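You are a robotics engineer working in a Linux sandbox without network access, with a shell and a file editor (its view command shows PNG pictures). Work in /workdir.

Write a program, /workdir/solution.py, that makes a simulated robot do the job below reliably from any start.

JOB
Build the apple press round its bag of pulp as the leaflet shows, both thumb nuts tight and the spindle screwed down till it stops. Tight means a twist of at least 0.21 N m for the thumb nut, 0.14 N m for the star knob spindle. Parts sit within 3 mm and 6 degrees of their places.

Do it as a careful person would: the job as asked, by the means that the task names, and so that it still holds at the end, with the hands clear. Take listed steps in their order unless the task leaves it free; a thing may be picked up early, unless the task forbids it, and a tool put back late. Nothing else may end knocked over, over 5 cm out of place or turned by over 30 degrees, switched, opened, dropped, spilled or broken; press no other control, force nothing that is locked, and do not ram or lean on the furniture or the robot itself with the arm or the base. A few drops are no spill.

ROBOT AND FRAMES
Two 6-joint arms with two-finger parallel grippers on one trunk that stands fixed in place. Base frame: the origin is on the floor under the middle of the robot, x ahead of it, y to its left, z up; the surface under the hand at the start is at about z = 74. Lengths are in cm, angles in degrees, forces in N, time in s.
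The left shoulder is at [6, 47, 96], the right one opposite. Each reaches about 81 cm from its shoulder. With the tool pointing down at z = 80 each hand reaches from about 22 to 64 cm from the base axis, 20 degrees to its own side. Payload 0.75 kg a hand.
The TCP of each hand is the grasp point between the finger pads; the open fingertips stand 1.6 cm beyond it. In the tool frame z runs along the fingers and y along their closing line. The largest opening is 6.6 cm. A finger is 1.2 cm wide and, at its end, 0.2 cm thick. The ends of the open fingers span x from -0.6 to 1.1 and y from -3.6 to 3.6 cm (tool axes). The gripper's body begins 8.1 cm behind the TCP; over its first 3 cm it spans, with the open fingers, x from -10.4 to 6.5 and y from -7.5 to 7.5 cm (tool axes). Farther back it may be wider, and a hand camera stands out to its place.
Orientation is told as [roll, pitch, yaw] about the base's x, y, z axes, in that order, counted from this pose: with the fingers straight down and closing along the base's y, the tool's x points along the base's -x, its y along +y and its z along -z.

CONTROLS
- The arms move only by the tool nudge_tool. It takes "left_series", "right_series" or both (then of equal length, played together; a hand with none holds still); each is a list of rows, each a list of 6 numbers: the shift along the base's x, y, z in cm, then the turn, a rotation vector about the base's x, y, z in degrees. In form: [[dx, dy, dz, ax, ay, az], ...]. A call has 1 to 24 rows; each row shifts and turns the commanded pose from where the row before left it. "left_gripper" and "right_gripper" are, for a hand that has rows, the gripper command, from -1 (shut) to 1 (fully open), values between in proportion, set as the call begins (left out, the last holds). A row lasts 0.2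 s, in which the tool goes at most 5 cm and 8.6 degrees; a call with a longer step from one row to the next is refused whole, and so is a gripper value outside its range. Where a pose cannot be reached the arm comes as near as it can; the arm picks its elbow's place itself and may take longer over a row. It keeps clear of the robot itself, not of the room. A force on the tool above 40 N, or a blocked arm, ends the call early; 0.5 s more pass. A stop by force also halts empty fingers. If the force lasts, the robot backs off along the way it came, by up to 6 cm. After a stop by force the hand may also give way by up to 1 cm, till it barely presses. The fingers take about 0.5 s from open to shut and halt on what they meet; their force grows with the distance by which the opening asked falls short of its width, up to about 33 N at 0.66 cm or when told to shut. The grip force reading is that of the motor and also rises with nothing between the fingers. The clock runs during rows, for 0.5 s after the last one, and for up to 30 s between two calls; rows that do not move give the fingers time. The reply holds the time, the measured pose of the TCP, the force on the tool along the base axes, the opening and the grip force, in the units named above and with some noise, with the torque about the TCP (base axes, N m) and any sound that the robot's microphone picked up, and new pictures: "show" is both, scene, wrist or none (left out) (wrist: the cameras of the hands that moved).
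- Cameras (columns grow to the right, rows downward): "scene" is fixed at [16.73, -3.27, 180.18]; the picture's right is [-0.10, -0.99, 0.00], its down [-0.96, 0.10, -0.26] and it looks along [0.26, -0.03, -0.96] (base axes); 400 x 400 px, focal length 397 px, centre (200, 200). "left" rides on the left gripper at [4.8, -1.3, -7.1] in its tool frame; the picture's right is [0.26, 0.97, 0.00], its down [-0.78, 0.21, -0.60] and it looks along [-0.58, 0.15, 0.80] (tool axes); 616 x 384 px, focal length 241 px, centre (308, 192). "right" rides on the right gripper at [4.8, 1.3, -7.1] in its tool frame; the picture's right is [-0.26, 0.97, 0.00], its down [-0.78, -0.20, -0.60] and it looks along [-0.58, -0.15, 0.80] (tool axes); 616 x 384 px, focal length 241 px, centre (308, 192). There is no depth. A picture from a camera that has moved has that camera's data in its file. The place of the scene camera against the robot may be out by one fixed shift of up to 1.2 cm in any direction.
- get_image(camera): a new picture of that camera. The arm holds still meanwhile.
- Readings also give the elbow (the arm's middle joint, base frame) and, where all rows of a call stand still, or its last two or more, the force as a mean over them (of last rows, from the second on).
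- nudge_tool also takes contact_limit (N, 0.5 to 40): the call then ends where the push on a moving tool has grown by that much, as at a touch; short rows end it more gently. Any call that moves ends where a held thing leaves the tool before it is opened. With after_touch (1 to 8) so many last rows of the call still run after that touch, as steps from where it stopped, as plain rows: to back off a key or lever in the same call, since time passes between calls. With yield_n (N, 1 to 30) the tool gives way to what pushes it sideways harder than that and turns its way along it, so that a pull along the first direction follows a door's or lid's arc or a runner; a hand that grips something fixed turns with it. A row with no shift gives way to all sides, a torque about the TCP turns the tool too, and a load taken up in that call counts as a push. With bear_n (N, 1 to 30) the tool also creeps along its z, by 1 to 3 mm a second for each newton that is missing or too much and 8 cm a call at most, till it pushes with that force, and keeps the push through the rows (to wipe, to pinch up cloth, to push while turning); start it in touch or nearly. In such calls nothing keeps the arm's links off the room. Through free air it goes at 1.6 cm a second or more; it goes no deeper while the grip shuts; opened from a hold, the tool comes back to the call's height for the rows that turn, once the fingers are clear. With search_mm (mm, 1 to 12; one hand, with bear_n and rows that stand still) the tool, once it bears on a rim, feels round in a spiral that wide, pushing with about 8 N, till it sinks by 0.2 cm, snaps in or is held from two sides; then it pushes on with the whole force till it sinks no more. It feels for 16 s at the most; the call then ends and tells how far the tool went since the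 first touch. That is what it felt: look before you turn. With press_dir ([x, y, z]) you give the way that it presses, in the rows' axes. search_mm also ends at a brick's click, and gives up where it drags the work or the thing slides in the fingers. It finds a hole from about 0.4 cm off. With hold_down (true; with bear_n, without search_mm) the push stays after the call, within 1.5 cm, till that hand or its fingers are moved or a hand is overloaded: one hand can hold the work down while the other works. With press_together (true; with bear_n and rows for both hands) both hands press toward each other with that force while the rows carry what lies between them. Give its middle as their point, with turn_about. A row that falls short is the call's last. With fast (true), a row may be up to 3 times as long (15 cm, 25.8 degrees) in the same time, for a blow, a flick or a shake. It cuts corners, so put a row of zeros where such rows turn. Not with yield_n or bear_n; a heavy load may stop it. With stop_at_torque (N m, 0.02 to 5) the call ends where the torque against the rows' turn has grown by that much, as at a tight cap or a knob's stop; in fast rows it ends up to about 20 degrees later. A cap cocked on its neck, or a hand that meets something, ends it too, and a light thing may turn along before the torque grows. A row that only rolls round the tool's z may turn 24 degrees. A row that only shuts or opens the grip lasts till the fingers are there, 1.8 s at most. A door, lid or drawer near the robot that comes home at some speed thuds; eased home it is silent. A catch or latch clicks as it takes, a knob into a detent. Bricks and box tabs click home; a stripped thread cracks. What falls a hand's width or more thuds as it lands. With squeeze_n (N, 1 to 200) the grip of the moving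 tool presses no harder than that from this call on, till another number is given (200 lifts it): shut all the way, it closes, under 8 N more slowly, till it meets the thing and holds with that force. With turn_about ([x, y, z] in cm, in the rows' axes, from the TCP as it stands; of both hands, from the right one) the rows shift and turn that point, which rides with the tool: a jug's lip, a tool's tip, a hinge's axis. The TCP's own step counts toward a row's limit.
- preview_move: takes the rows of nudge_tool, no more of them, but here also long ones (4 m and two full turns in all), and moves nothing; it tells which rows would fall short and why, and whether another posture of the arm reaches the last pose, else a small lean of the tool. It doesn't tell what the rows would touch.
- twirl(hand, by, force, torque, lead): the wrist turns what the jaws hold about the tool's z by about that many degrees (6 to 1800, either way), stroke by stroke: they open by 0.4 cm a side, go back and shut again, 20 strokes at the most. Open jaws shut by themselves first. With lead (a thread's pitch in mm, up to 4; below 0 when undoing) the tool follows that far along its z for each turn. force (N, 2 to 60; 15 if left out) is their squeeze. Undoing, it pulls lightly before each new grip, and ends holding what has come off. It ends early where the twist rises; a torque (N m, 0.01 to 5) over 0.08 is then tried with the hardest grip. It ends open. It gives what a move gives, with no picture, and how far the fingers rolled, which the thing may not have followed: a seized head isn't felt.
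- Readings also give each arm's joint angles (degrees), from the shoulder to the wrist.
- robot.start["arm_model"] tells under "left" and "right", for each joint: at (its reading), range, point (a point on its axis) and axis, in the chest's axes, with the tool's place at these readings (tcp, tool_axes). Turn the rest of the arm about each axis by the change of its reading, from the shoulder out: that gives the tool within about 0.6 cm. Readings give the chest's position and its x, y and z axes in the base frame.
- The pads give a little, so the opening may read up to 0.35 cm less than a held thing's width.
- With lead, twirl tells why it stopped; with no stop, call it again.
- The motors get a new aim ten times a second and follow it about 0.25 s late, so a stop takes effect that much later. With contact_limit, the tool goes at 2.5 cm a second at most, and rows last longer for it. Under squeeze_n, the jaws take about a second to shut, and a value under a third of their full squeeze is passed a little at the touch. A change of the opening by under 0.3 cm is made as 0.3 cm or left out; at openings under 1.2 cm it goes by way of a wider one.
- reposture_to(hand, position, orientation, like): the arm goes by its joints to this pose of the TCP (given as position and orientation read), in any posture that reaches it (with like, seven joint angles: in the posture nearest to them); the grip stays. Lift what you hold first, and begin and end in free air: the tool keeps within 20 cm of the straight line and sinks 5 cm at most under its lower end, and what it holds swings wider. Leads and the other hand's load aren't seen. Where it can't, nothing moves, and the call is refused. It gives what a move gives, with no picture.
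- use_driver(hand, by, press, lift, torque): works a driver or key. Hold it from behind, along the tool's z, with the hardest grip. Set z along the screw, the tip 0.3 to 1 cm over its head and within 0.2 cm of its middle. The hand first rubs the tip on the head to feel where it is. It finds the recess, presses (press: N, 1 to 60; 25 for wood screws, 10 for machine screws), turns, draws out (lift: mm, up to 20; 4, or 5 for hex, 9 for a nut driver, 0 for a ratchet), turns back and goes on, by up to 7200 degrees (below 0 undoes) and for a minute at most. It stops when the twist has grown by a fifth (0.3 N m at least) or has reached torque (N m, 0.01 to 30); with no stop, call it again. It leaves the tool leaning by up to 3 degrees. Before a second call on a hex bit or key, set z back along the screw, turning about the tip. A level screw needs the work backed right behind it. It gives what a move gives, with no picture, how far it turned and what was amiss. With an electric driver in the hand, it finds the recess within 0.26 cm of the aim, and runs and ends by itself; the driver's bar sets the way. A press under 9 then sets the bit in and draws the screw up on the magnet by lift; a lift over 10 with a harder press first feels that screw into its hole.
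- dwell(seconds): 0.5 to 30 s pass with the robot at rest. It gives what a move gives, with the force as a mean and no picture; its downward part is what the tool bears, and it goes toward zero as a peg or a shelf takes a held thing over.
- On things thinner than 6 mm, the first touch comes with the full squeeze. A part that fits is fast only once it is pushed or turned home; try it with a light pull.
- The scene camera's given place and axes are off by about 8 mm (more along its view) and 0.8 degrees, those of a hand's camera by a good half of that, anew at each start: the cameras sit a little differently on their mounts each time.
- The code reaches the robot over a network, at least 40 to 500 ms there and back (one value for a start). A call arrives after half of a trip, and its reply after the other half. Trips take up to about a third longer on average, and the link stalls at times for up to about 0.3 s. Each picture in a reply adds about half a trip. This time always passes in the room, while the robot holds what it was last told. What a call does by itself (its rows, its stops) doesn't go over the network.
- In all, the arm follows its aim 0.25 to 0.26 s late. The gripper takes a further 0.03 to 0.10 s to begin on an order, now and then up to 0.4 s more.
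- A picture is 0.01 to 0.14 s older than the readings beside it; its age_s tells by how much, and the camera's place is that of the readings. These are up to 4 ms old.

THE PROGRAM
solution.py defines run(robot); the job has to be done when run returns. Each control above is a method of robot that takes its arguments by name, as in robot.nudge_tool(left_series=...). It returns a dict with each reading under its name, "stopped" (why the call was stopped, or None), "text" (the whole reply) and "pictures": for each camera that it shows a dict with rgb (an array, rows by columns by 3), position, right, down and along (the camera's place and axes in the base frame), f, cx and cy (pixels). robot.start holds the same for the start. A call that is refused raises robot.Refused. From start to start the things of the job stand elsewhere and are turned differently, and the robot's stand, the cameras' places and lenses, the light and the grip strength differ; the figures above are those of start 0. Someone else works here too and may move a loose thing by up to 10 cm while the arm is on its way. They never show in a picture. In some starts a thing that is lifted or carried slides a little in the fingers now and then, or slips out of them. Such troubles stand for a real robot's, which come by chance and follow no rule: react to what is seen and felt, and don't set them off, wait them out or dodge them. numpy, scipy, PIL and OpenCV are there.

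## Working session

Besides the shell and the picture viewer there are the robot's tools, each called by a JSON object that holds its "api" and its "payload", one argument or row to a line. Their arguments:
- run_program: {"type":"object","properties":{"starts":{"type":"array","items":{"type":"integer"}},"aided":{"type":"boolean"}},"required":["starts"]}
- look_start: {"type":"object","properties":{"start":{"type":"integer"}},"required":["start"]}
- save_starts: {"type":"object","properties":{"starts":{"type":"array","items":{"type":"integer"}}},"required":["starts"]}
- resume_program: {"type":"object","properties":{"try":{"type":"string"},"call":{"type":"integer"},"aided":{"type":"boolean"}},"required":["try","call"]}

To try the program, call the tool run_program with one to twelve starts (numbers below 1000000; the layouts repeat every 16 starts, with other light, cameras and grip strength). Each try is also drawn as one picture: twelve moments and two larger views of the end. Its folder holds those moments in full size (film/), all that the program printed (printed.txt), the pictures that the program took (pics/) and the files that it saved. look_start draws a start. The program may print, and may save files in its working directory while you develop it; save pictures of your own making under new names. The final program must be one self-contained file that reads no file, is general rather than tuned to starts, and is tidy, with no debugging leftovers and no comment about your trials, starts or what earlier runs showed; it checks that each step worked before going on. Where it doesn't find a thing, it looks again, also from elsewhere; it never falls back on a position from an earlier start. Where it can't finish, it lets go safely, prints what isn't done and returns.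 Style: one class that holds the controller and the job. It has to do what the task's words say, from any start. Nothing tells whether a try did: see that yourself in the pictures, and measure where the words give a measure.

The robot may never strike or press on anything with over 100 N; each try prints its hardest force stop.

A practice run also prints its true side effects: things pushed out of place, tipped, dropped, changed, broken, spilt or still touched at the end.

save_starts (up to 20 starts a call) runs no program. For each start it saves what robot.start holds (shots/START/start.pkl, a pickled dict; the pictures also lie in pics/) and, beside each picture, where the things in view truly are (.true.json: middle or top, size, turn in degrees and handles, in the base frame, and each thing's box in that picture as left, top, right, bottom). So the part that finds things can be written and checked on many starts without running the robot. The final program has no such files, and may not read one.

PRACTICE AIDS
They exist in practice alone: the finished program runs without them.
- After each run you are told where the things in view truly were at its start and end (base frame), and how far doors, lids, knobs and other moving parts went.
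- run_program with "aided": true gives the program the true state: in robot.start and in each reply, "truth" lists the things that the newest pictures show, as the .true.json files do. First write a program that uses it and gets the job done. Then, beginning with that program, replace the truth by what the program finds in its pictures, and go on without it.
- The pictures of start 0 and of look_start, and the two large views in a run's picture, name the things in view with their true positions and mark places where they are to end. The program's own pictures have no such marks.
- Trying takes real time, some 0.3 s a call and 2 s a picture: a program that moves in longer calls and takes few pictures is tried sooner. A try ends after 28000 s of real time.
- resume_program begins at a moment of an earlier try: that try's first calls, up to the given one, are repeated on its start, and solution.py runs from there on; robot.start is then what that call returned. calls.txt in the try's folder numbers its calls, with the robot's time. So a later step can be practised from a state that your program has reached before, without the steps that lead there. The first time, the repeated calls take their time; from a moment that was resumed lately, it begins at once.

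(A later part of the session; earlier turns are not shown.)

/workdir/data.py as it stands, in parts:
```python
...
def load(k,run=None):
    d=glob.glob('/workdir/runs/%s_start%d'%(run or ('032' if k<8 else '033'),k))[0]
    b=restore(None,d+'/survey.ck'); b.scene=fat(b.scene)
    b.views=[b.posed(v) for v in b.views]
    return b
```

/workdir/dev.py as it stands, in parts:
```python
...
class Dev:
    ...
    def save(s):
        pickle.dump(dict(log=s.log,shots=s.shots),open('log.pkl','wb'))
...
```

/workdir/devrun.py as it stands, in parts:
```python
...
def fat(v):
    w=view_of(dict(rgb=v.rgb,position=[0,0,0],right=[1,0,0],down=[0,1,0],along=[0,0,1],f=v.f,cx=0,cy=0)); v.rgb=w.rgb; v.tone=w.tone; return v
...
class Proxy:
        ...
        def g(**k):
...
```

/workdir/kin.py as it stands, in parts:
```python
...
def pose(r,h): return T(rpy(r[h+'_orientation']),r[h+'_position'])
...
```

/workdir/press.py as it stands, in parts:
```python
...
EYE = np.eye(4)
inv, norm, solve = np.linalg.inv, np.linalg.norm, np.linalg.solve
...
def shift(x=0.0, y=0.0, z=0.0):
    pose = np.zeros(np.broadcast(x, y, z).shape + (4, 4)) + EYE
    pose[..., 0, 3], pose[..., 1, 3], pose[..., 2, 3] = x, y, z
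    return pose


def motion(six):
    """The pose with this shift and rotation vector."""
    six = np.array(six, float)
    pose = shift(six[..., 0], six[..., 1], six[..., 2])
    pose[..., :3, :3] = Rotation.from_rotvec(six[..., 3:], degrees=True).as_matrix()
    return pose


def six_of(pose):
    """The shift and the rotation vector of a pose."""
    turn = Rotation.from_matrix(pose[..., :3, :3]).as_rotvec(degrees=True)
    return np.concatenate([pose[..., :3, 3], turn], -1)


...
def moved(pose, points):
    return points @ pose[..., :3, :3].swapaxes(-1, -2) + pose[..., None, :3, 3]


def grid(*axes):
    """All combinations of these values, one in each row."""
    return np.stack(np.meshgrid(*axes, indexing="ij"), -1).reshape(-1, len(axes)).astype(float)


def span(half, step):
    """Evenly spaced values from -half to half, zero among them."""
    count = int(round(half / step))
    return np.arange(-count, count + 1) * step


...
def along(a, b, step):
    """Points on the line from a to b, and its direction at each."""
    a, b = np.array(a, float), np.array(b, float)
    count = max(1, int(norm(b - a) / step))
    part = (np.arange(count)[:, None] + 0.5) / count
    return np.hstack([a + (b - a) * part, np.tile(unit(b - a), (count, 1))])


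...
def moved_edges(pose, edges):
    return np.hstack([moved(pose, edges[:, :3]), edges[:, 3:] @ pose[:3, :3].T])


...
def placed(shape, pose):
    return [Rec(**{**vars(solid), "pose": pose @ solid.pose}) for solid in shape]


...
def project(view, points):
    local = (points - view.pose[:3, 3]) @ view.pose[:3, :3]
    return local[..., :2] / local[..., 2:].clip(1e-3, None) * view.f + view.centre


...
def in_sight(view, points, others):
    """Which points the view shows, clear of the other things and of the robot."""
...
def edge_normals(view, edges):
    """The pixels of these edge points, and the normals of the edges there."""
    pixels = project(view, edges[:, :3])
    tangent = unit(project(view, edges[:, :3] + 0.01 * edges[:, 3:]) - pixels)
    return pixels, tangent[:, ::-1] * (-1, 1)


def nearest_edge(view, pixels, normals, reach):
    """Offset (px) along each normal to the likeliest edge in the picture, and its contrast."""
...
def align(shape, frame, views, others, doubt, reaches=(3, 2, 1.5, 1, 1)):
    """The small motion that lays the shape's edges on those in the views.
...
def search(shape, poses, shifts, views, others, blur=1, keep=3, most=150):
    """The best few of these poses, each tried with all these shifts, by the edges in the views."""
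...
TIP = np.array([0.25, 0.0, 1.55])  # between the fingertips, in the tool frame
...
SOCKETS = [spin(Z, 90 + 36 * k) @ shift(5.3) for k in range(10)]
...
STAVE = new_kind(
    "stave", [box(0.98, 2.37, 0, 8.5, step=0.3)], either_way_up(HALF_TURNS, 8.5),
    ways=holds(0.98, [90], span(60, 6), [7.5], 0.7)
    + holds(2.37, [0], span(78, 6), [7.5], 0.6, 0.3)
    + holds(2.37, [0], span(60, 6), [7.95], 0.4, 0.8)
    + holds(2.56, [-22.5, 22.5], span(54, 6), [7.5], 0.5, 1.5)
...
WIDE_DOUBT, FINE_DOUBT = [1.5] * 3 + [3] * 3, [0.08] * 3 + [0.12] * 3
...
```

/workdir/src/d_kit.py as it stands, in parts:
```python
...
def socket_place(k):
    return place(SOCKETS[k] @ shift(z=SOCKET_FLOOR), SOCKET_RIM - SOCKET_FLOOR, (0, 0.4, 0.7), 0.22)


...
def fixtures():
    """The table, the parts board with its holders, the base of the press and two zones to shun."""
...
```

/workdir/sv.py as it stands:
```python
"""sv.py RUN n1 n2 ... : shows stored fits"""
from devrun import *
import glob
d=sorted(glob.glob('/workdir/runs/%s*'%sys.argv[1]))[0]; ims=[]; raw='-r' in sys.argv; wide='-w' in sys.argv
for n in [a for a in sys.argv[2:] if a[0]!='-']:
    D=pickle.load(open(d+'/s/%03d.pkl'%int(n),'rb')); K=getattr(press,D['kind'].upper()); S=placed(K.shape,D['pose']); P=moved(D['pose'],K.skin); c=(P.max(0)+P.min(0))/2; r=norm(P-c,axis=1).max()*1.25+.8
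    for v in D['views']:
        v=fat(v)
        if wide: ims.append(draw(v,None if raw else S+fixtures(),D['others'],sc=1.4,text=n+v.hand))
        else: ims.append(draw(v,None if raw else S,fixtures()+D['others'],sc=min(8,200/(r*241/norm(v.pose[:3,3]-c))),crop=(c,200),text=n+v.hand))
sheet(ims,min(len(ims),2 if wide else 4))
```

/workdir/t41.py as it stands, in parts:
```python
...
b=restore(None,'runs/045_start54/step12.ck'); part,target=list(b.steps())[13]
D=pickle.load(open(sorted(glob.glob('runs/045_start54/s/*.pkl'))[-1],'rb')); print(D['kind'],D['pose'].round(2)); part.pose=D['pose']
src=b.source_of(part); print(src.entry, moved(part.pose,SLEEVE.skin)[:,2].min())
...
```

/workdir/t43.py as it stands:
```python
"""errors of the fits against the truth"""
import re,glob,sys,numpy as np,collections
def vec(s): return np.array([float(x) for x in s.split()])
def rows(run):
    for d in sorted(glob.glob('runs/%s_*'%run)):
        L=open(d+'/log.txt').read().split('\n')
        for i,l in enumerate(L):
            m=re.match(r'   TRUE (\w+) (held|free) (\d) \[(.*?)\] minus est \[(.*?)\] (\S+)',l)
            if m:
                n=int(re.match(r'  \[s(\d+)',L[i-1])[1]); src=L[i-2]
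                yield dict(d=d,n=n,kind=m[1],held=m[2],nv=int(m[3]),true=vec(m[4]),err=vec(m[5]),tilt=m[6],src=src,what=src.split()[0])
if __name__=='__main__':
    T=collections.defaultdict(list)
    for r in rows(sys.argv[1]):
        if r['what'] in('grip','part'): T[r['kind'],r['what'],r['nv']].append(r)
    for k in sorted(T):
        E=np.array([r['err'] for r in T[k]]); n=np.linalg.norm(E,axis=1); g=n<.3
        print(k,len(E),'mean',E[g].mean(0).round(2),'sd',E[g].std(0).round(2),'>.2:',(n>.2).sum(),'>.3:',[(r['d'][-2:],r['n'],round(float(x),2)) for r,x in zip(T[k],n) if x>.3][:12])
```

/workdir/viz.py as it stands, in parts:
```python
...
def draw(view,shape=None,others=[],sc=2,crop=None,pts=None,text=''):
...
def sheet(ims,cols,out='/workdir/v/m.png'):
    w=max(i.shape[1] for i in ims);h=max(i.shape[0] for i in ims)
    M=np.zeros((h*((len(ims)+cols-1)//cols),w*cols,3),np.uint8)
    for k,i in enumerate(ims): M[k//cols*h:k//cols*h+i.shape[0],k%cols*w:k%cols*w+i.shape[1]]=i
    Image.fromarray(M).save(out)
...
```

View /workdir/v/m.png

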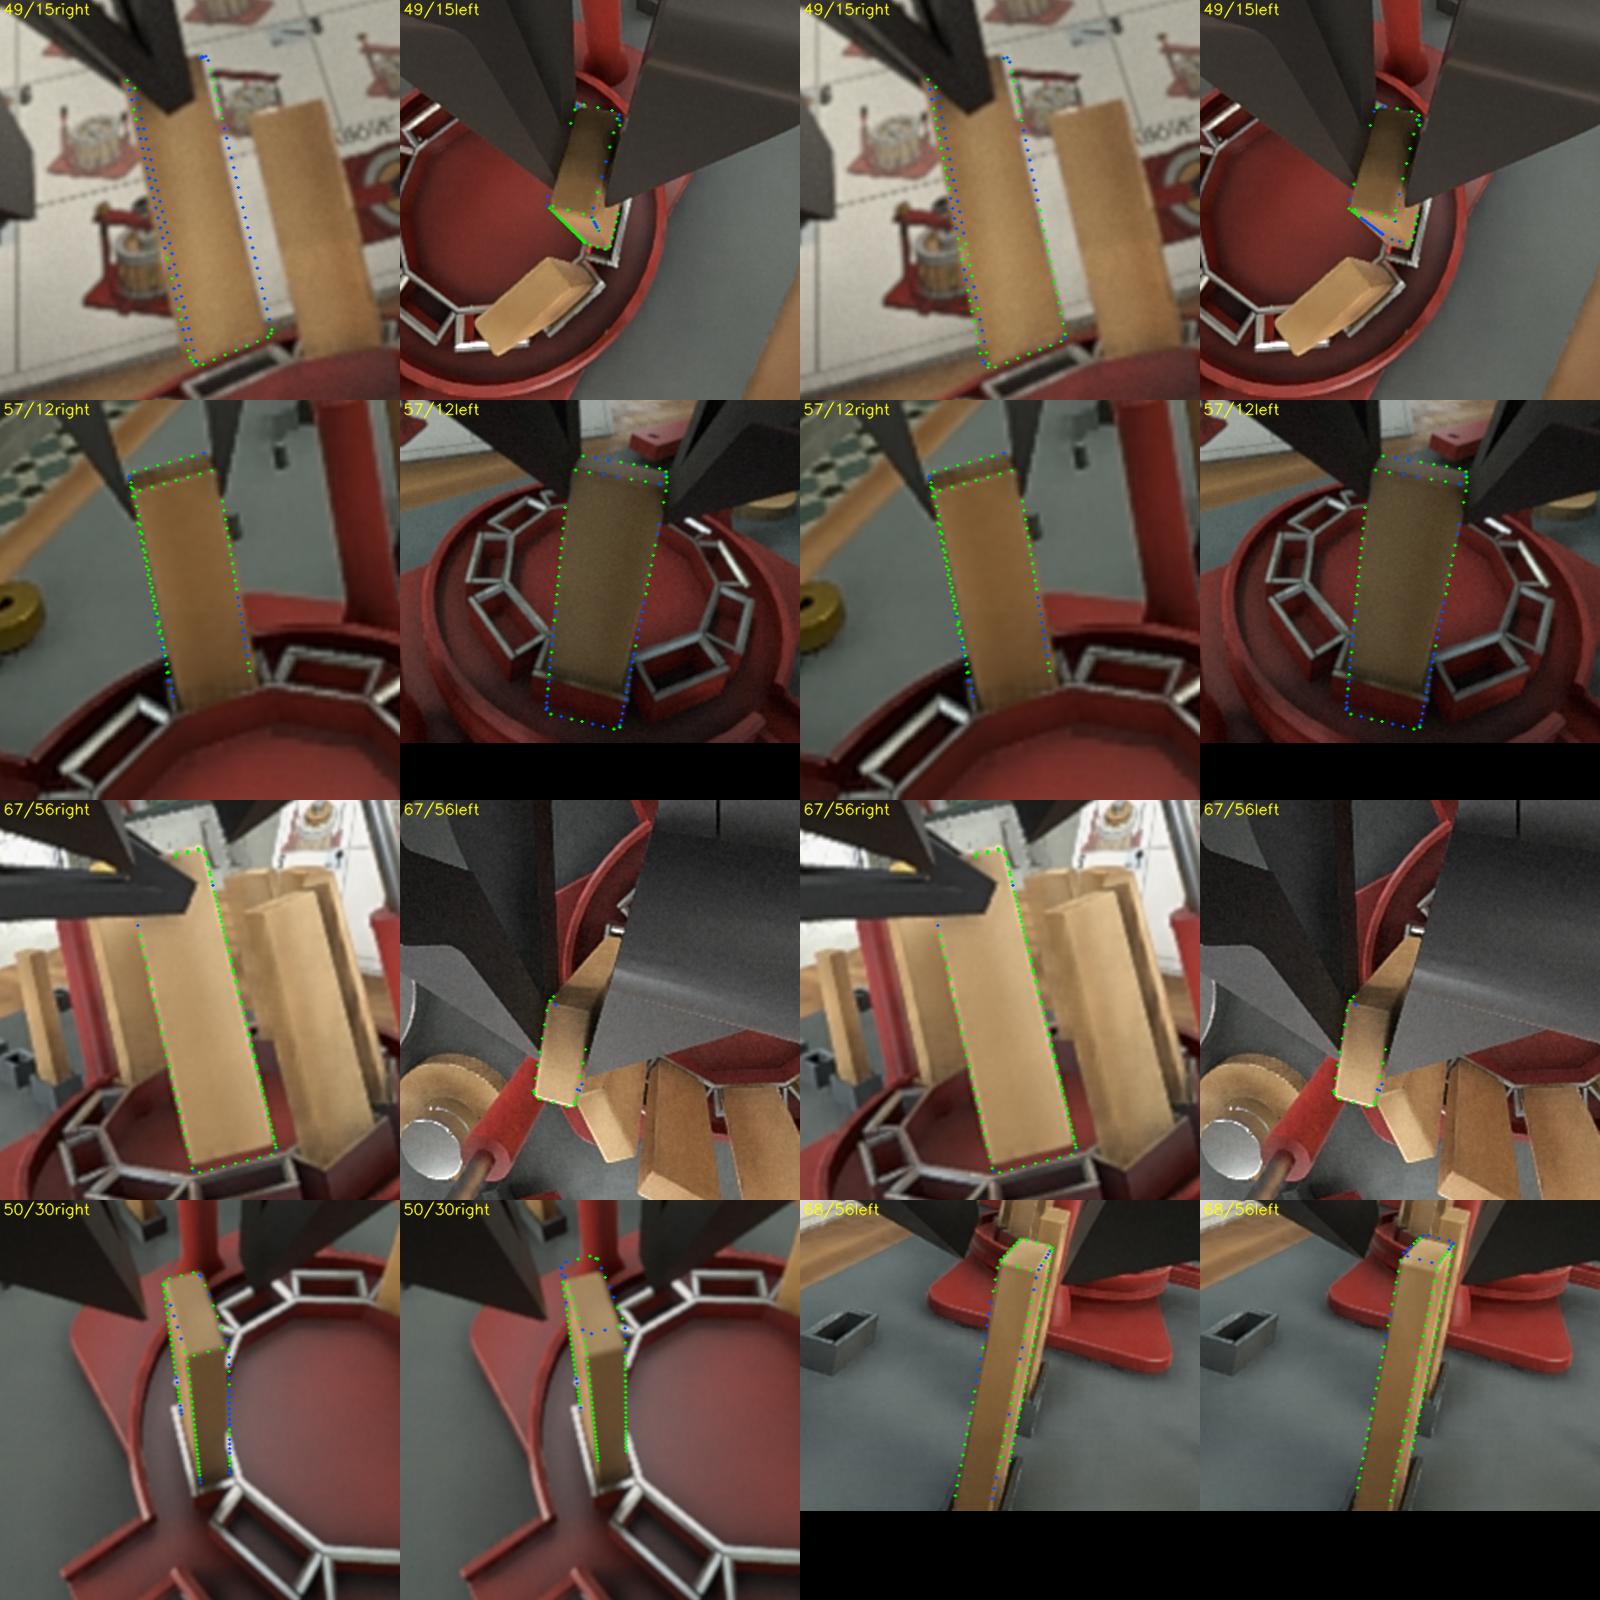

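```bash
cd /workdir && cat > t47.py <<'E'
"""silhouette width of staves against the view's azimuth"""
from devrun import *
from t43 import rows
FX=fixtures(); out=[]
for r in rows('047'):
    if r['kind']!='stave' or r['what'] not in('grip','part') or norm(r['err'])>.13: continue
    D=pickle.load(open(r['d']+'/s/%03d.pkl'%r['n'],'rb')); pose=shift(*r['err']*.5)@D['pose']
    for v in D['views']:
        v=fat(v); eye=(inv(pose)@v.pose)[:3,3]; az=np.degrees(np.arctan2(abs(eye[1]),abs(eye[0])))
        if np.hypot(*eye[:2])<5: continue
        C=grid([-.49,.49],[-1.185,1.185]); d=C-eye[:2]; ang=np.arctan2(np.cross(-eye[:2],d),d@-eye[:2]); o=[]
        for k in ang.argmin(),ang.argmax():
            E=moved_edges(pose,along((*C[k],1.5),(*C[k],7.3),.2)); E=E[in_sight(v,E[:,:3],FX+D['others'])]
            if len(E)<10: break
            px,n=edge_normals(v,E); mid=project(v,moved(pose,np.array([[0,0,4.25]])))[0]; n*=np.sign(((px-mid)*n).sum(1))[:,None]
            off,con=nearest_edge(v,px,n,1.5); g=con>12
            if g.sum()<8: break
            dep=((E[:,:3]-v.pose[:3,3])@v.pose[:3,2]); rate=norm(np.c_[v.f*n,-(n*(px-v.centre)).sum(1)],axis=1)/dep
            o.append((np.median((off/rate)[g]),np.median(1/rate)))
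        if len(o)==2: out.append((az,o[0][0]+o[1][0],o[0][1],int(r['d'][-2:])*2+(v.hand=='right')))
A=np.array(out); np.save('sil.npy',A)
for lo in range(0,90,10):
    s=A[(A[:,0]>=lo)&(A[:,0]<lo+10)]; near=s[s[:,2]<.06]; far=s[s[:,2]>=.06]
    print(lo,*['| n %3d med %.3f q %s'%(len(x),np.median(x[:,1]),np.percentile(x[:,1],[20,80]).round(2)) for x in (near,far) if len(x)])
for c in np.unique(A[:,3]): s=A[A[:,3]==c]; print(int(c//2),int(c%2),len(s),np.median(s[:,1]).round(3),np.median(s[:,1]/s[:,2]).round(2),end=' | ')
E
export OMP_NUM_THREADS=1; python t47.py 2>&1 | grep -v Warn; python sv.py 047_start50 30 -r; python - <<'E'
import json,glob
for f in glob.glob('/workdir/shots/0/pics/*scene*.true.json'):
    T=json.load(open(f)); T=T['things'] if isinstance(T,dict) else T
    print([t for t in T if 'stave' in t['name']][0])
E
```

```text
  C=grid([-.49,.49],[-1.185,1.185]); d=C-eye[:2]; ang=np.arctan2(np.cross(-eye[:2],d),d@-eye[:2]); o=[]
0 | n 142 med 0.014 q [-0.    0.03] | n  27 med 0.018 q [-0.02  0.04]
10 | n  77 med 0.001 q [-0.02  0.01] | n  37 med -0.023 q [-0.05  0.01]
20 | n  30 med 0.000 q [-0.04  0.04]
30 | n  51 med -0.039 q [-0.09  0.  ]
40 | n  13 med -0.058 q [-0.1  -0.04]
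50 | n  43 med -0.018 q [-0.07  0.02]
60 | n   1 med 0.011 q [0.01 0.01] | n  45 med 0.023 q [-0.    0.04]
70 | n  48 med -0.006 q [-0.02  0.01] | n  43 med -0.003 q [-0.03  0.02]
80 | n  41 med 0.002 q [-0.01  0.02] | n  49 med 0.016 q [-0.01  0.07]
49 0 4 -0.001 -0.04 | 49 1 3 0.018 0.18 | 50 0 47 -0.003 -0.05 | 50 1 42 0.004 0.07 | 54 0 33 0.001 0.02 | 54 1 28 -0.001 -0.02 | 57 0 42 0.035 0.64 | 57 1 37 0.003 0.06 | 64 0 22 0.001 0.03 | 64 1 21 -0.041 -0.72 | 67 0 46 0.015 0.26 | 67 1 43 0.02 0.33 | 68 0 40 -0.013 -0.15 | 68 1 42 -0.013 -0.21 | 69 0 52 -0.001 -0.03 | 69 1 42 0.03 0.49 | 70 0 4 -0.059 -1.14 | 70 1 4 -0.016 -0.17 | 71 0 49 0.004 0.05 | 71 1 46 -0.033 -0.43 | 
{'name': 'stave', 'centre': [56.5, 26.0, 79.1], 'size': [2.4, 1.0, 8.5], 'yaw': -90.0, 'tilt': 0, 'foot_top_z': [74.9, 83.4], 'box': [79, 161, 96, 174]}
```

```bash
cd /workdir && cat > t48.py <<'E'
from devrun import *
D=pickle.load(open('runs/047_start49/s/015.pkl','rb')); v=fat(D['views'][0])
tool=D['tools']['left']; frame=tool@shift(*TIP)@shift(z=-.6); prior=frame@inv(motion([-0.64,0.21,0.62,-0.12,1.87,1.81]))@inv(frame)@D['pose']
print(six_of(prior), six_of(SOCKETS[8]), (inv(prior)@v.pose)[:3,3])
S=placed(STAVE.shape,prior); c=(prior@STAVE.middle)[:3,3]
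sheet([draw(v,S+fixtures()+D['others'],[],sc=1.9,text='a'),draw(v,S+placed(STAVE.shape,socket_place(7).pose),fixtures(),sc=6,crop=(c,365))],2)
E
python t48.py; grep -c "fix right" runs/047_start49/log.txt; grep "fix right" runs/047_start49/log.txt | awk '{printf "%s ",$3}' | cut -c1-400; grep calibration runs/047_start49/log.txt | cut -c1-150
```

```text
[ 5.03  1.76  5.61  0.29 -0.21 17.84] [ 5.04  1.64  0.    0.    0.   18.  ] [-19.89   5.1    7.49]
16
0.69 0.71 0.71 0.59 0.57 0.58 0.52 0.53 0.59 0.57 0.57 0.72 0.72 0.71 0.72 0.67 
calibration left [0.8  0.47 0.77 0.68 0.79 0.49 0.76 0.   0.62 0.   0.   0.52] 3
calibration left [0.79 0.77 0.77 0.72 0.79 0.79 0.77 0.   0.76 0.76 0.   0.74] 10
calibration left [0.79 0.78 0.77 0.72 0.79 0.79 0.77 0.   0.76 0.76 0.   0.74] 10
calibration right [0.71 0.66 0.65 0.63 0.46 0.59 0.42 0.   0.51 0.   0.   0.56] 1
calibration right [0.7  0.73 0.67 0.73 0.62 0.69 0.68 0.   0.64 0.   0.   0.73] 8
calibration right [0.7  0.74 0.65 0.73 0.63 0.69 0.68 0.   0.64 0.   0.   0.73] 9
```

View /workdir/v/m.png

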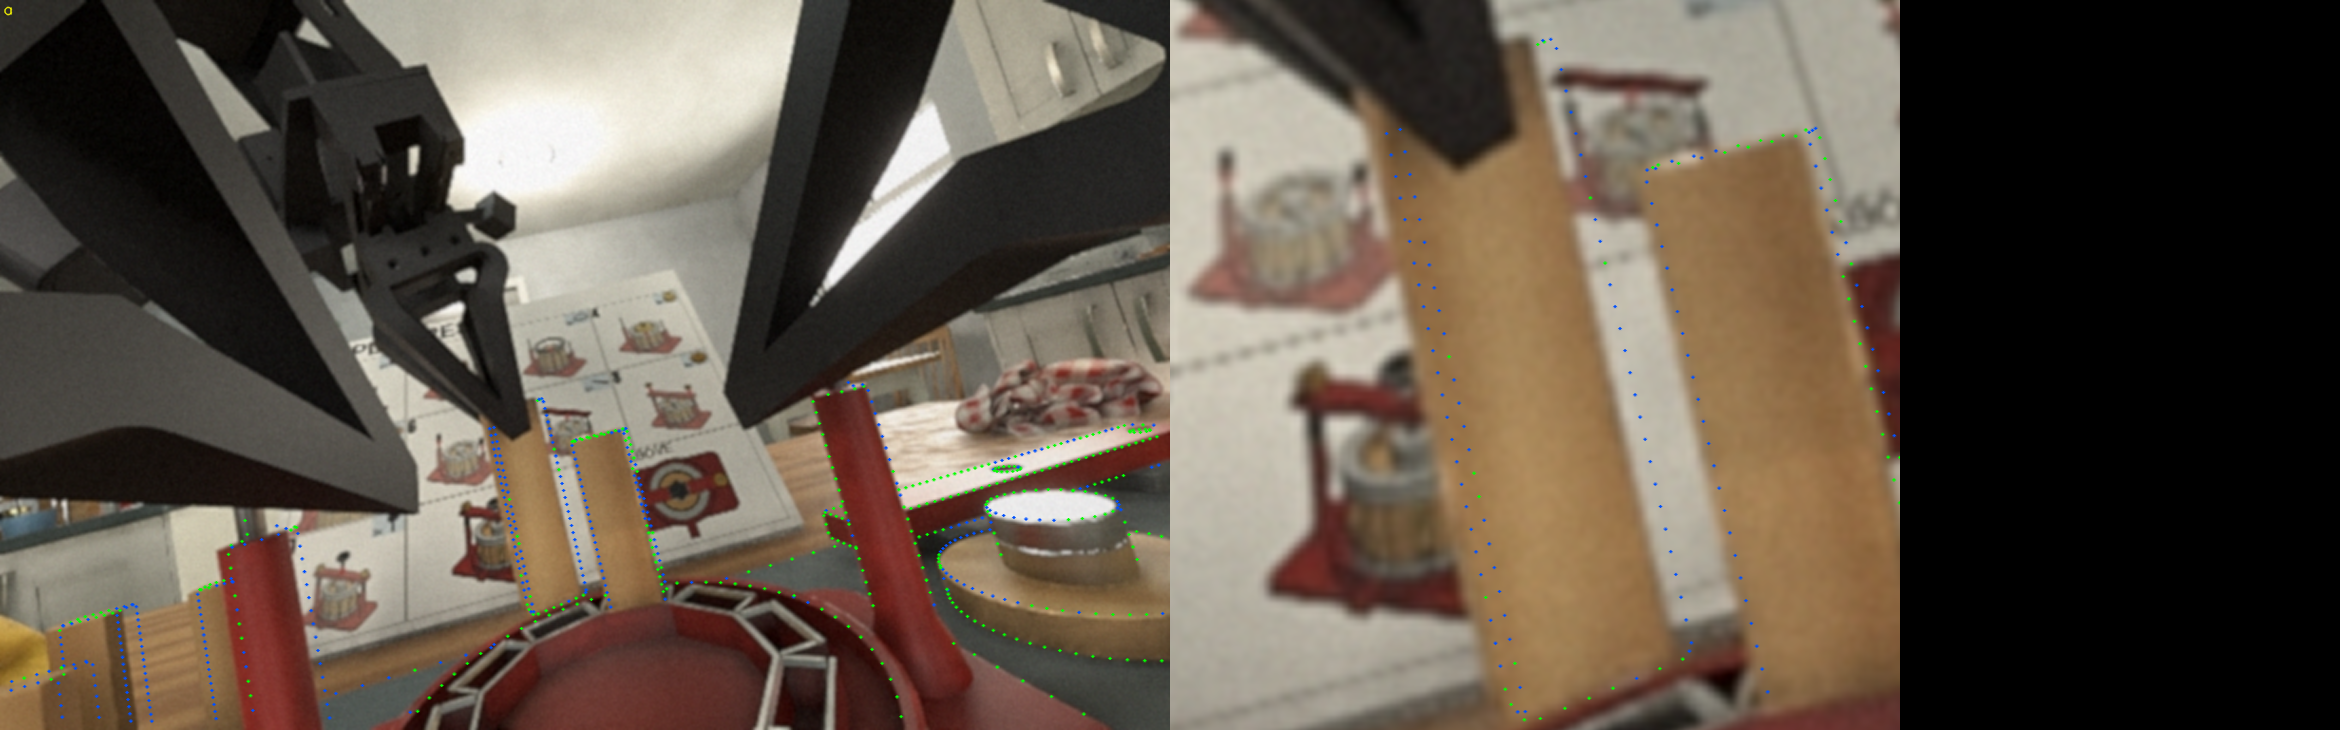

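```bash
cd /workdir && cat > t49.py <<'E'
"""does a wider camera fix find a better pose?"""
from devrun import *
import glob,re
FX=fixtures(); out=[]
def fx(v,others,doubt,start,reaches):
    f=align(placed(FX,start),v.pose,[v],placed(others,start),doubt,reaches); f.change=f.change@start; return f
for d in sys.argv[2:]:
    d='runs/'+d
    for k,f in enumerate(sorted(glob.glob(d+'/s/*.pkl'))):
        if k<9: continue
        D=pickle.load(open(f,'rb')); ot=D['others']+placed(getattr(press,D['kind'].upper()).shape,D['pose'])
        for v in D['views'][:1]:
            v=fat(v); t=time.process_time(); a=fx(v,ot,FINE_DOUBT,EYE,(2,1.5,1,1)); t1=time.process_time()
            b=fx(v,ot,[.3]*3+[.6]*3,EYE,(5,4,3,2,1.5,1,1))
            st=search(FX,[EYE],grid(span(1,.1),span(1,.1),span(1,.5))@v.pose[:3,:3].T,[v],ot,1,2)
            c=max([fx(v,ot,[.2]*3+[.4]*3,s,(3,2,1.5,1,1)) for s in st],key=lambda f:f.share); t2=time.process_time()
            tgt=np.append(D['pose'][:3,3],1)
            out.append((d[5:],k+1,v.hand,a.share,a.count,b.share,norm((b.change-a.change)@tgt),c.share,norm((c.change-a.change)@tgt),t1-t,t2-t1))
pickle.dump(out,open(sys.argv[1],'wb'))
E
export OMP_NUM_THREADS=1 OPENBLAS_NUM_THREADS=1; time (python t49.py w0.pkl 047_start49 047_start70 047_start50 047_start57 047_start68 045_start49 & python t49.py w1.pkl 047_start54 047_start64 047_start67 047_start69 047_start71 045_start52; wait); python - <<'E'
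import pickle,numpy as np
R=pickle.load(open('/workdir/w0.pkl','rb'))+pickle.load(open('/workdir/w1.pkl','rb'))
print(len(R),np.mean([r[-2] for r in R]),np.mean([r[-1] for r in R]))
for r in R:
    if max(r[5],r[7])>r[3]+.06: 
        med=np.median([x[3] for x in R if x[0]==r[0] and x[2]==r[2]]); print(r[0],r[1],r[2],'med %.2f fine %.2f n%d | wide %.2f d%.2f | search %.2f d%.2f'%(med,*r[3:9]))
print('far & not better',[(r[0][-2:],r[1],round(r[5]-r[3],2),round(r[6],2)) for r in R if r[6]>.15 and 0<r[5]-r[3]<=.06][:20])
E
```

```text
1321 0.009448038597274742 0.08420966271158216
047_start49 15 right med 0.59 fine 0.57 n136 | wide 0.71 d0.26 | search 0.68 d0.24
047_start49 16 right med 0.59 fine 0.58 n136 | wide 0.69 d0.27 | search 0.58 d0.02
047_start49 17 right med 0.59 fine 0.58 n136 | wide 0.72 d0.27 | search 0.59 d0.03
047_start49 18 right med 0.59 fine 0.54 n233 | wide 0.68 d0.25 | search 0.68 d0.32
047_start49 19 right med 0.59 fine 0.55 n231 | wide 0.69 d0.23 | search 0.70 d0.29
047_start49 20 right med 0.59 fine 0.59 n141 | wide 0.72 d0.25 | search 0.58 d0.08
047_start49 21 right med 0.59 fine 0.58 n137 | wide 0.72 d0.26 | search 0.58 d0.02
047_start50 77 right med 0.67 fine 0.47 n15 | wide 0.73 d0.12 | search 0.65 d0.07
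047_start50 94 left med 0.78 fine 0.72 n154 | wide 0.81 d0.21 | search 0.78 d0.13
047_start50 99 left med 0.78 fine 0.78 n116 | wide 0.84 d0.18 | search 0.84 d0.10
047_start50 100 left med 0.78 fine 0.75 n132 | wide 0.82 d0.24 | search 0.83 d0.14
047_start50 120 left med 0.78 fine 0.64 n83 | wide 0.81 d0.07 | search 0.81 d1.15
047_start50 123 left med 0.78 fine 0.68 n72 | wide 0.83 d0.08 | search 0.81 d1.19
047_start50 125 left med 0.78 fine 0.69 n100 | wide 0.75 d0.12 | search 0.72 d0.08
047_start50 127 left med 0.78 fine 0.67 n66 | wide 0.76 d0.09 | search 0.73 d0.11
047_start50 128 left med 0.78 fine 0.67 n73 | wide 0.77 d0.09 | search 0.72 d0.46
047_start50 145 left med 0.78 fine 0.67 n76 | wide 0.76 d0.15 | search 0.77 d0.60
047_start50 149 right med 0.67 fine 0.56 n129 | wide 0.66 d0.14 | search 0.65 d0.10
047_start50 150 right med 0.67 fine 0.56 n129 | wide 0.70 d0.15 | search 0.69 d0.12
047_start50 151 right med 0.67 fine 0.54 n128 | wide 0.66 d0.18 | search 0.65 d0.15
047_start50 152 right med 0.67 fine 0.59 n128 | wide 0.69 d0.10 | search 0.69 d0.07
047_start50 153 right med 0.67 fine 0.57 n130 | wide 0.67 d0.12 | search 0.66 d0.09
047_start50 155 left med 0.78 fine 0.70 n78 | wide 0.84 d0.05 | search 0.81 d0.50
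047_start50 156 right med 0.67 fine 0.54 n7 | wide 0.58 d0.04 | search 0.61 d1.27
047_start50 157 right med 0.67 fine 0.44 n36 | wide 0.71 d0.18 | search 0.71 d0.20
047_start50 162 right med 0.67 fine 0.59 n80 | wide 0.75 d0.17 | search 0.73 d0.09
047_start50 163 right med 0.67 fine 0.57 n80 | wide 0.75 d0.19 | search 0.74 d0.10
047_start50 164 right med 0.67 fine 0.56 n79 | wide 0.76 d0.16 | search 0.75 d0.11
047_start50 165 right med 0.67 fine 0.56 n80 | wide 0.75 d0.18 | search 0.69 d0.51
047_start57 78 right med 0.81 fine 0.65 n73 | wide 0.77 d0.19 | search 0.72 d0.06
047_start57 85 right med 0.81 fine 0.50 n43 | wide 0.72 d0.20 | search 0.64 d0.60
047_start57 106 left med 0.68 fine 0.62 n104 | wide 0.77 d0.12 | search 0.71 d0.85
047_start57 107 left med 0.68 fine 0.53 n43 | wide 0.76 d0.21 | search 0.82 d1.27
047_start57 108 left med 0.68 fine 0.58 n86 | wide 0.76 d0.18 | search 0.83 d1.30
047_start57 127 left med 0.68 fine 0.54 n53 | wide 0.60 d0.19 | search 0.66 d1.31
047_start57 128 left med 0.68 fine 0.55 n53 | wide 0.57 d0.14 | search 0.65 d1.32
047_start57 137 left med 0.68 fine 0.70 n81 | wide 0.78 d0.05 | search 0.77 d0.07
047_start68 73 right med 0.71 fine 0.21 n6 | wide 0.52 d0.08 | search 0.53 d0.19
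047_start68 82 left med 0.74 fine 0.78 n97 | wide 0.84 d0.04 | search 0.84 d0.02
047_start68 83 left med 0.74 fine 0.72 n112 | wide 0.80 d0.02 | search 0.76 d0.26
047_start68 96 left med 0.74 fine 0.76 n94 | wide 0.83 d0.04 | search 0.77 d0.01
047_start68 109 left med 0.74 fine 0.67 n90 | wide 0.80 d0.03 | search 0.78 d1.08
047_start68 112 right med 0.71 fine 0.60 n12 | wide 0.64 d0.02 | search 0.67 d0.66
047_start68 120 left med 0.74 fine 0.59 n80 | wide 0.75 d0.29 | search 0.73 d0.60
047_start68 137 right med 0.71 fine 0.69 n109 | wide 0.79 d0.03 | search 0.79 d0.02
047_start68 138 right med 0.71 fine 0.68 n109 | wide 0.80 d0.07 | search 0.79 d0.05
047_start68 139 right med 0.71 fine 0.67 n109 | wide 0.77 d0.03 | search 0.77 d0.03
047_start68 140 right med 0.71 fine 0.68 n108 | wide 0.77 d0.04 | search 0.77 d0.04
047_start68 141 right med 0.71 fine 0.66 n109 | wide 0.78 d0.03 | search 0.77 d0.03
047_start68 142 right med 0.71 fine 0.65 n110 | wide 0.76 d0.03 | search 0.75 d0.03
047_start68 150 right med 0.71 fine 0.37 n51 | wide 0.60 d0.24 | search 0.61 d0.24
045_start49 55 right med 0.67 fine 0.47 n22 | wide 0.68 d0.28 | search 0.52 d0.72
045_start49 61 right med 0.67 fine 0.61 n87 | wide 0.73 d0.23 | search 0.72 d0.17
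045_start49 89 right med 0.67 fine 0.39 n16 | wide 0.60 d0.05 | search 0.64 d0.70
045_start49 119 right med 0.67 fine 0.60 n198 | wide 0.67 d0.23 | search 0.65 d0.18
045_start49 124 left med 0.77 fine 0.67 n79 | wide 0.85 d0.16 | search 0.84 d0.11
047_start54 51 right med 0.66 fine 0.65 n18 | wide 0.75 d0.08 | search 0.70 d0.04
047_start54 116 right med 0.66 fine 0.56 n130 | wide 0.64 d0.05 | search 0.63 d0.05
047_start54 117 right med 0.66 fine 0.58 n128 | wide 0.68 d0.08 | search 0.66 d0.07
047_start54 118 right med 0.66 fine 0.58 n128 | wide 0.69 d0.12 | search 0.68 d0.11
047_start54 119 right med 0.66 fine 0.59 n127 | wide 0.65 d0.09 | search 0.63 d0.06
047_start54 120 right med 0.66 fine 0.55 n128 | wide 0.64 d0.06 | search 0.64 d0.06
047_start54 121 right med 0.66 fine 0.58 n128 | wide 0.66 d0.08 | search 0.64 d0.07
047_start54 123 left med 0.75 fine 0.58 n69 | wide 0.78 d0.06 | search 0.75 d0.04
047_start54 124 right med 0.66 fine 0.34 n50 | wide 0.62 d0.34 | search 0.58 d0.50
047_start54 128 left med 0.75 fine 0.56 n72 | wide 0.82 d0.19 | search 0.75 d0.51
047_start64 37 right med 0.80 fine 0.48 n70 | wide 0.73 d0.12 | search 0.72 d1.12
047_start67 77 right med 0.74 fine 0.55 n21 | wide 0.70 d0.02 | search 0.69 d1.04
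047_start67 78 left med 0.77 fine 0.67 n80 | wide 0.76 d0.19 | search 0.78 d0.40
047_start67 85 right med 0.74 fine 0.71 n29 | wide 0.79 d0.16 | search 0.76 d0.14
047_start67 95 left med 0.77 fine 0.58 n72 | wide 0.76 d0.08 | search 0.69 d0.13
047_start67 96 left med 0.77 fine 0.64 n12 | wide 0.54 d0.02 | search 0.74 d1.25
047_start67 97 left med 0.77 fine 0.56 n54 | wide 0.70 d0.06 | search 0.67 d1.17
047_start67 130 left med 0.77 fine 0.68 n102 | wide 0.82 d0.06 | search 0.80 d0.47
047_start67 132 left med 0.77 fine 0.66 n101 | wide 0.82 d0.44 | search 0.80 d0.38
047_start67 133 left med 0.77 fine 0.67 n64 | wide 0.70 d0.19 | search 0.76 d1.29
047_start67 134 left med 0.77 fine 0.62 n64 | wide 0.68 d0.18 | search 0.72 d1.28
047_start67 135 left med 0.77 fine 0.65 n64 | wide 0.68 d0.17 | search 0.73 d1.28
047_start67 137 right med 0.74 fine 0.62 n106 | wide 0.78 d0.23 | search 0.72 d0.28
047_start67 138 right med 0.74 fine 0.62 n100 | wide 0.78 d0.28 | search 0.67 d0.29
047_start67 139 right med 0.74 fine 0.60 n102 | wide 0.78 d0.25 | search 0.75 d0.16
047_start69 77 right med 0.69 fine 0.56 n69 | wide 0.69 d0.03 | search 0.71 d0.48
047_start69 83 left med 0.79 fine 0.73 n77 | wide 0.81 d0.16 | search 0.80 d0.11
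047_start69 99 left med 0.79 fine 0.59 n20 | wide 0.73 d0.23 | search 0.72 d0.20
047_start69 104 left med 0.79 fine 0.73 n66 | wide 0.83 d0.08 | search 0.81 d0.06
047_start69 130 right med 0.69 fine 0.63 n77 | wide 0.66 d0.09 | search 0.71 d0.58
047_start69 138 left med 0.79 fine 0.79 n79 | wide 0.86 d0.06 | search 0.85 d0.04
047_start69 140 left med 0.79 fine 0.71 n112 | wide 0.84 d0.26 | search 0.83 d0.25
047_start69 144 right med 0.69 fine 0.58 n17 | wide 0.67 d0.15 | search 0.55 d0.57
047_start69 145 right med 0.69 fine 0.65 n80 | wide 0.78 d0.24 | search 0.75 d0.13
047_start69 146 right med 0.69 fine 0.63 n80 | wide 0.75 d0.24 | search 0.74 d0.12
047_start69 147 right med 0.69 fine 0.61 n82 | wide 0.76 d0.24 | search 0.74 d0.12
047_start71 91 right med 0.82 fine 0.66 n17 | wide 0.73 d0.13 | search 0.70 d0.06
047_start71 96 left med 0.80 fine 0.64 n112 | wide 0.64 d0.09 | search 0.73 d0.12
047_start71 101 left med 0.80 fine 0.62 n84 | wide 0.82 d0.09 | search 0.73 d0.28
047_start71 102 left med 0.80 fine 0.66 n10 | wide 0.66 d0.00 | search 0.81 d0.67
047_start71 103 left med 0.80 fine 0.62 n53 | wide 0.75 d0.09 | search 0.73 d0.63
047_start71 112 left med 0.80 fine 0.68 n96 | wide 0.76 d0.09 | search 0.76 d0.06
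047_start71 133 left med 0.80 fine 0.64 n90 | wide 0.80 d0.11 | search 0.78 d0.48
047_start71 134 right med 0.82 fine 0.30 n22 | wide 0.48 d0.51 | search 0.54 d0.46
047_start71 135 left med 0.80 fine 0.61 n91 | wide 0.77 d0.31 | search 0.74 d0.49
047_start71 140 right med 0.82 fine 0.60 n84 | wide 0.87 d0.12 | search 0.82 d0.37
047_start71 141 right med 0.82 fine 0.66 n83 | wide 0.85 d0.11 | search 0.84 d0.09
047_start71 142 right med 0.82 fine 0.61 n84 | wide 0.86 d0.13 | search 0.85 d0.11
047_start71 143 right med 0.82 fine 0.58 n56 | wide 0.83 d0.13 | search 0.81 d0.13
047_start71 144 left med 0.80 fine 0.72 n101 | wide 0.81 d0.10 | search 0.79 d1.07
045_start52 70 right med 0.73 fine 0.18 n13 | wide 0.71 d0.13 | search 0.71 d0.19
045_start52 91 left med 0.77 fine 0.71 n89 | wide 0.78 d0.07 | search 0.73 d0.33
045_start52 92 left med 0.77 fine 0.72 n89 | wide 0.78 d0.07 | search 0.76 d0.04
045_start52 93 left med 0.77 fine 0.72 n86 | wide 0.79 d0.06 | search 0.77 d0.04
045_start52 102 left med 0.77 fine 0.69 n103 | wide 0.75 d0.04 | search 0.76 d0.48
045_start52 105 left med 0.77 fine 0.67 n73 | wide 0.75 d0.09 | search 0.75 d1.11
045_start52 122 left med 0.77 fine 0.71 n84 | wide 0.78 d0.35 | search 0.74 d1.22
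045_start52 133 right med 0.73 fine 0.59 n110 | wide 0.73 d0.05 | search 0.73 d0.06
045_start52 134 right med 0.73 fine 0.60 n112 | wide 0.74 d0.11 | search 0.73 d0.04
045_start52 135 right med 0.73 fine 0.62 n110 | wide 0.74 d0.06 | search 0.72 d0.06
045_start52 136 right med 0.73 fine 0.60 n110 | wide 0.75 d0.03 | search 0.70 d0.16
045_start52 137 right med 0.73 fine 0.63 n110 | wide 0.74 d0.02 | search 0.72 d0.16
045_start52 140 right med 0.73 fine 0.23 n58 | wide 0.55 d0.22 | search 0.55 d0.23
far & not better [('50', 95, np.float64(0.04), np.float64(0.21)), ('50', 96, np.float64(0.05), np.float64(0.2)), ('50', 97, np.float64(0.06), np.float64(0.21)), ('50', 98, np.float64(0.05), np.float64(0.23)), ('50', 110, np.float64(0.01), np.float64(0.22)), ('50', 124, np.float64(0.01), np.float64(0.17)), ('50', 146, np.float64(0.05), np.float64(0.16)), ('50', 147, np.float64(0.05), np.float64(0.17)), ('50', 158, np.float64(0.04), np.float64(0.25)), ('50', 160, np.float64(0.05), np.float64(0.23)), ('57', 126, np.float64(0.03), np.float64(0.19)), ('57', 139, np.float64(0.02), np.float64(0.26)), ('57', 140, np.float64(0.04), np.float64(0.19)), ('57', 141, np.float64(0.04), np.float64(0.19)), ('68', 89, np.float64(0.03), np.float64(0.2)), ('68', 92, np.float64(0.01), np.float64(0.19)), ('68', 143, np.float64(0.06), np.float64(0.34)), ('68', 159, np.float64(0.04), np.float64(0.16)), ('54', 52, np.float64(0.03), np.float64(0.21)), ('54', 53, np.float64(0.01), np.float64(0.17))]
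real	1m22.162s
user	1m59.699s
sys	0m10.593s
```

```bash
cd /workdir && cat > t50.py <<'E'
from devrun import *
FX=fixtures(); ims=[]
for a in sys.argv[1:]:
    s,n=a.split('/'); D=pickle.load(open('runs/047_start%s/s/%03d.pkl'%(s,int(n)),'rb')); v=fat(D['views'][0]); ot=D['others']+placed(getattr(press,D['kind'].upper()).shape,D['pose'])
    b=align(FX,v.pose,[v],ot,[.3]*3+[.6]*3,(5,4,3,2,1.5,1,1)); print(a,b.six.round(2))
    ims.append(draw(v,FX,ot,sc=1.45,text=a)); v.pose=inv(b.change)@v.pose; ims.append(draw(v,FX,ot,sc=1.45,text='wide'))
sheet(ims,2)
E
python t50.py 67/137 50/94 50/150
```

```text
67/137 [ 0.24  0.02  0.24  0.11 -0.73  0.08]
50/94 [ 0.27 -0.05  0.23  0.15 -0.58 -0.18]
50/150 [-0.03  0.04 -0.18 -0.24 -0.26  0.63]
```

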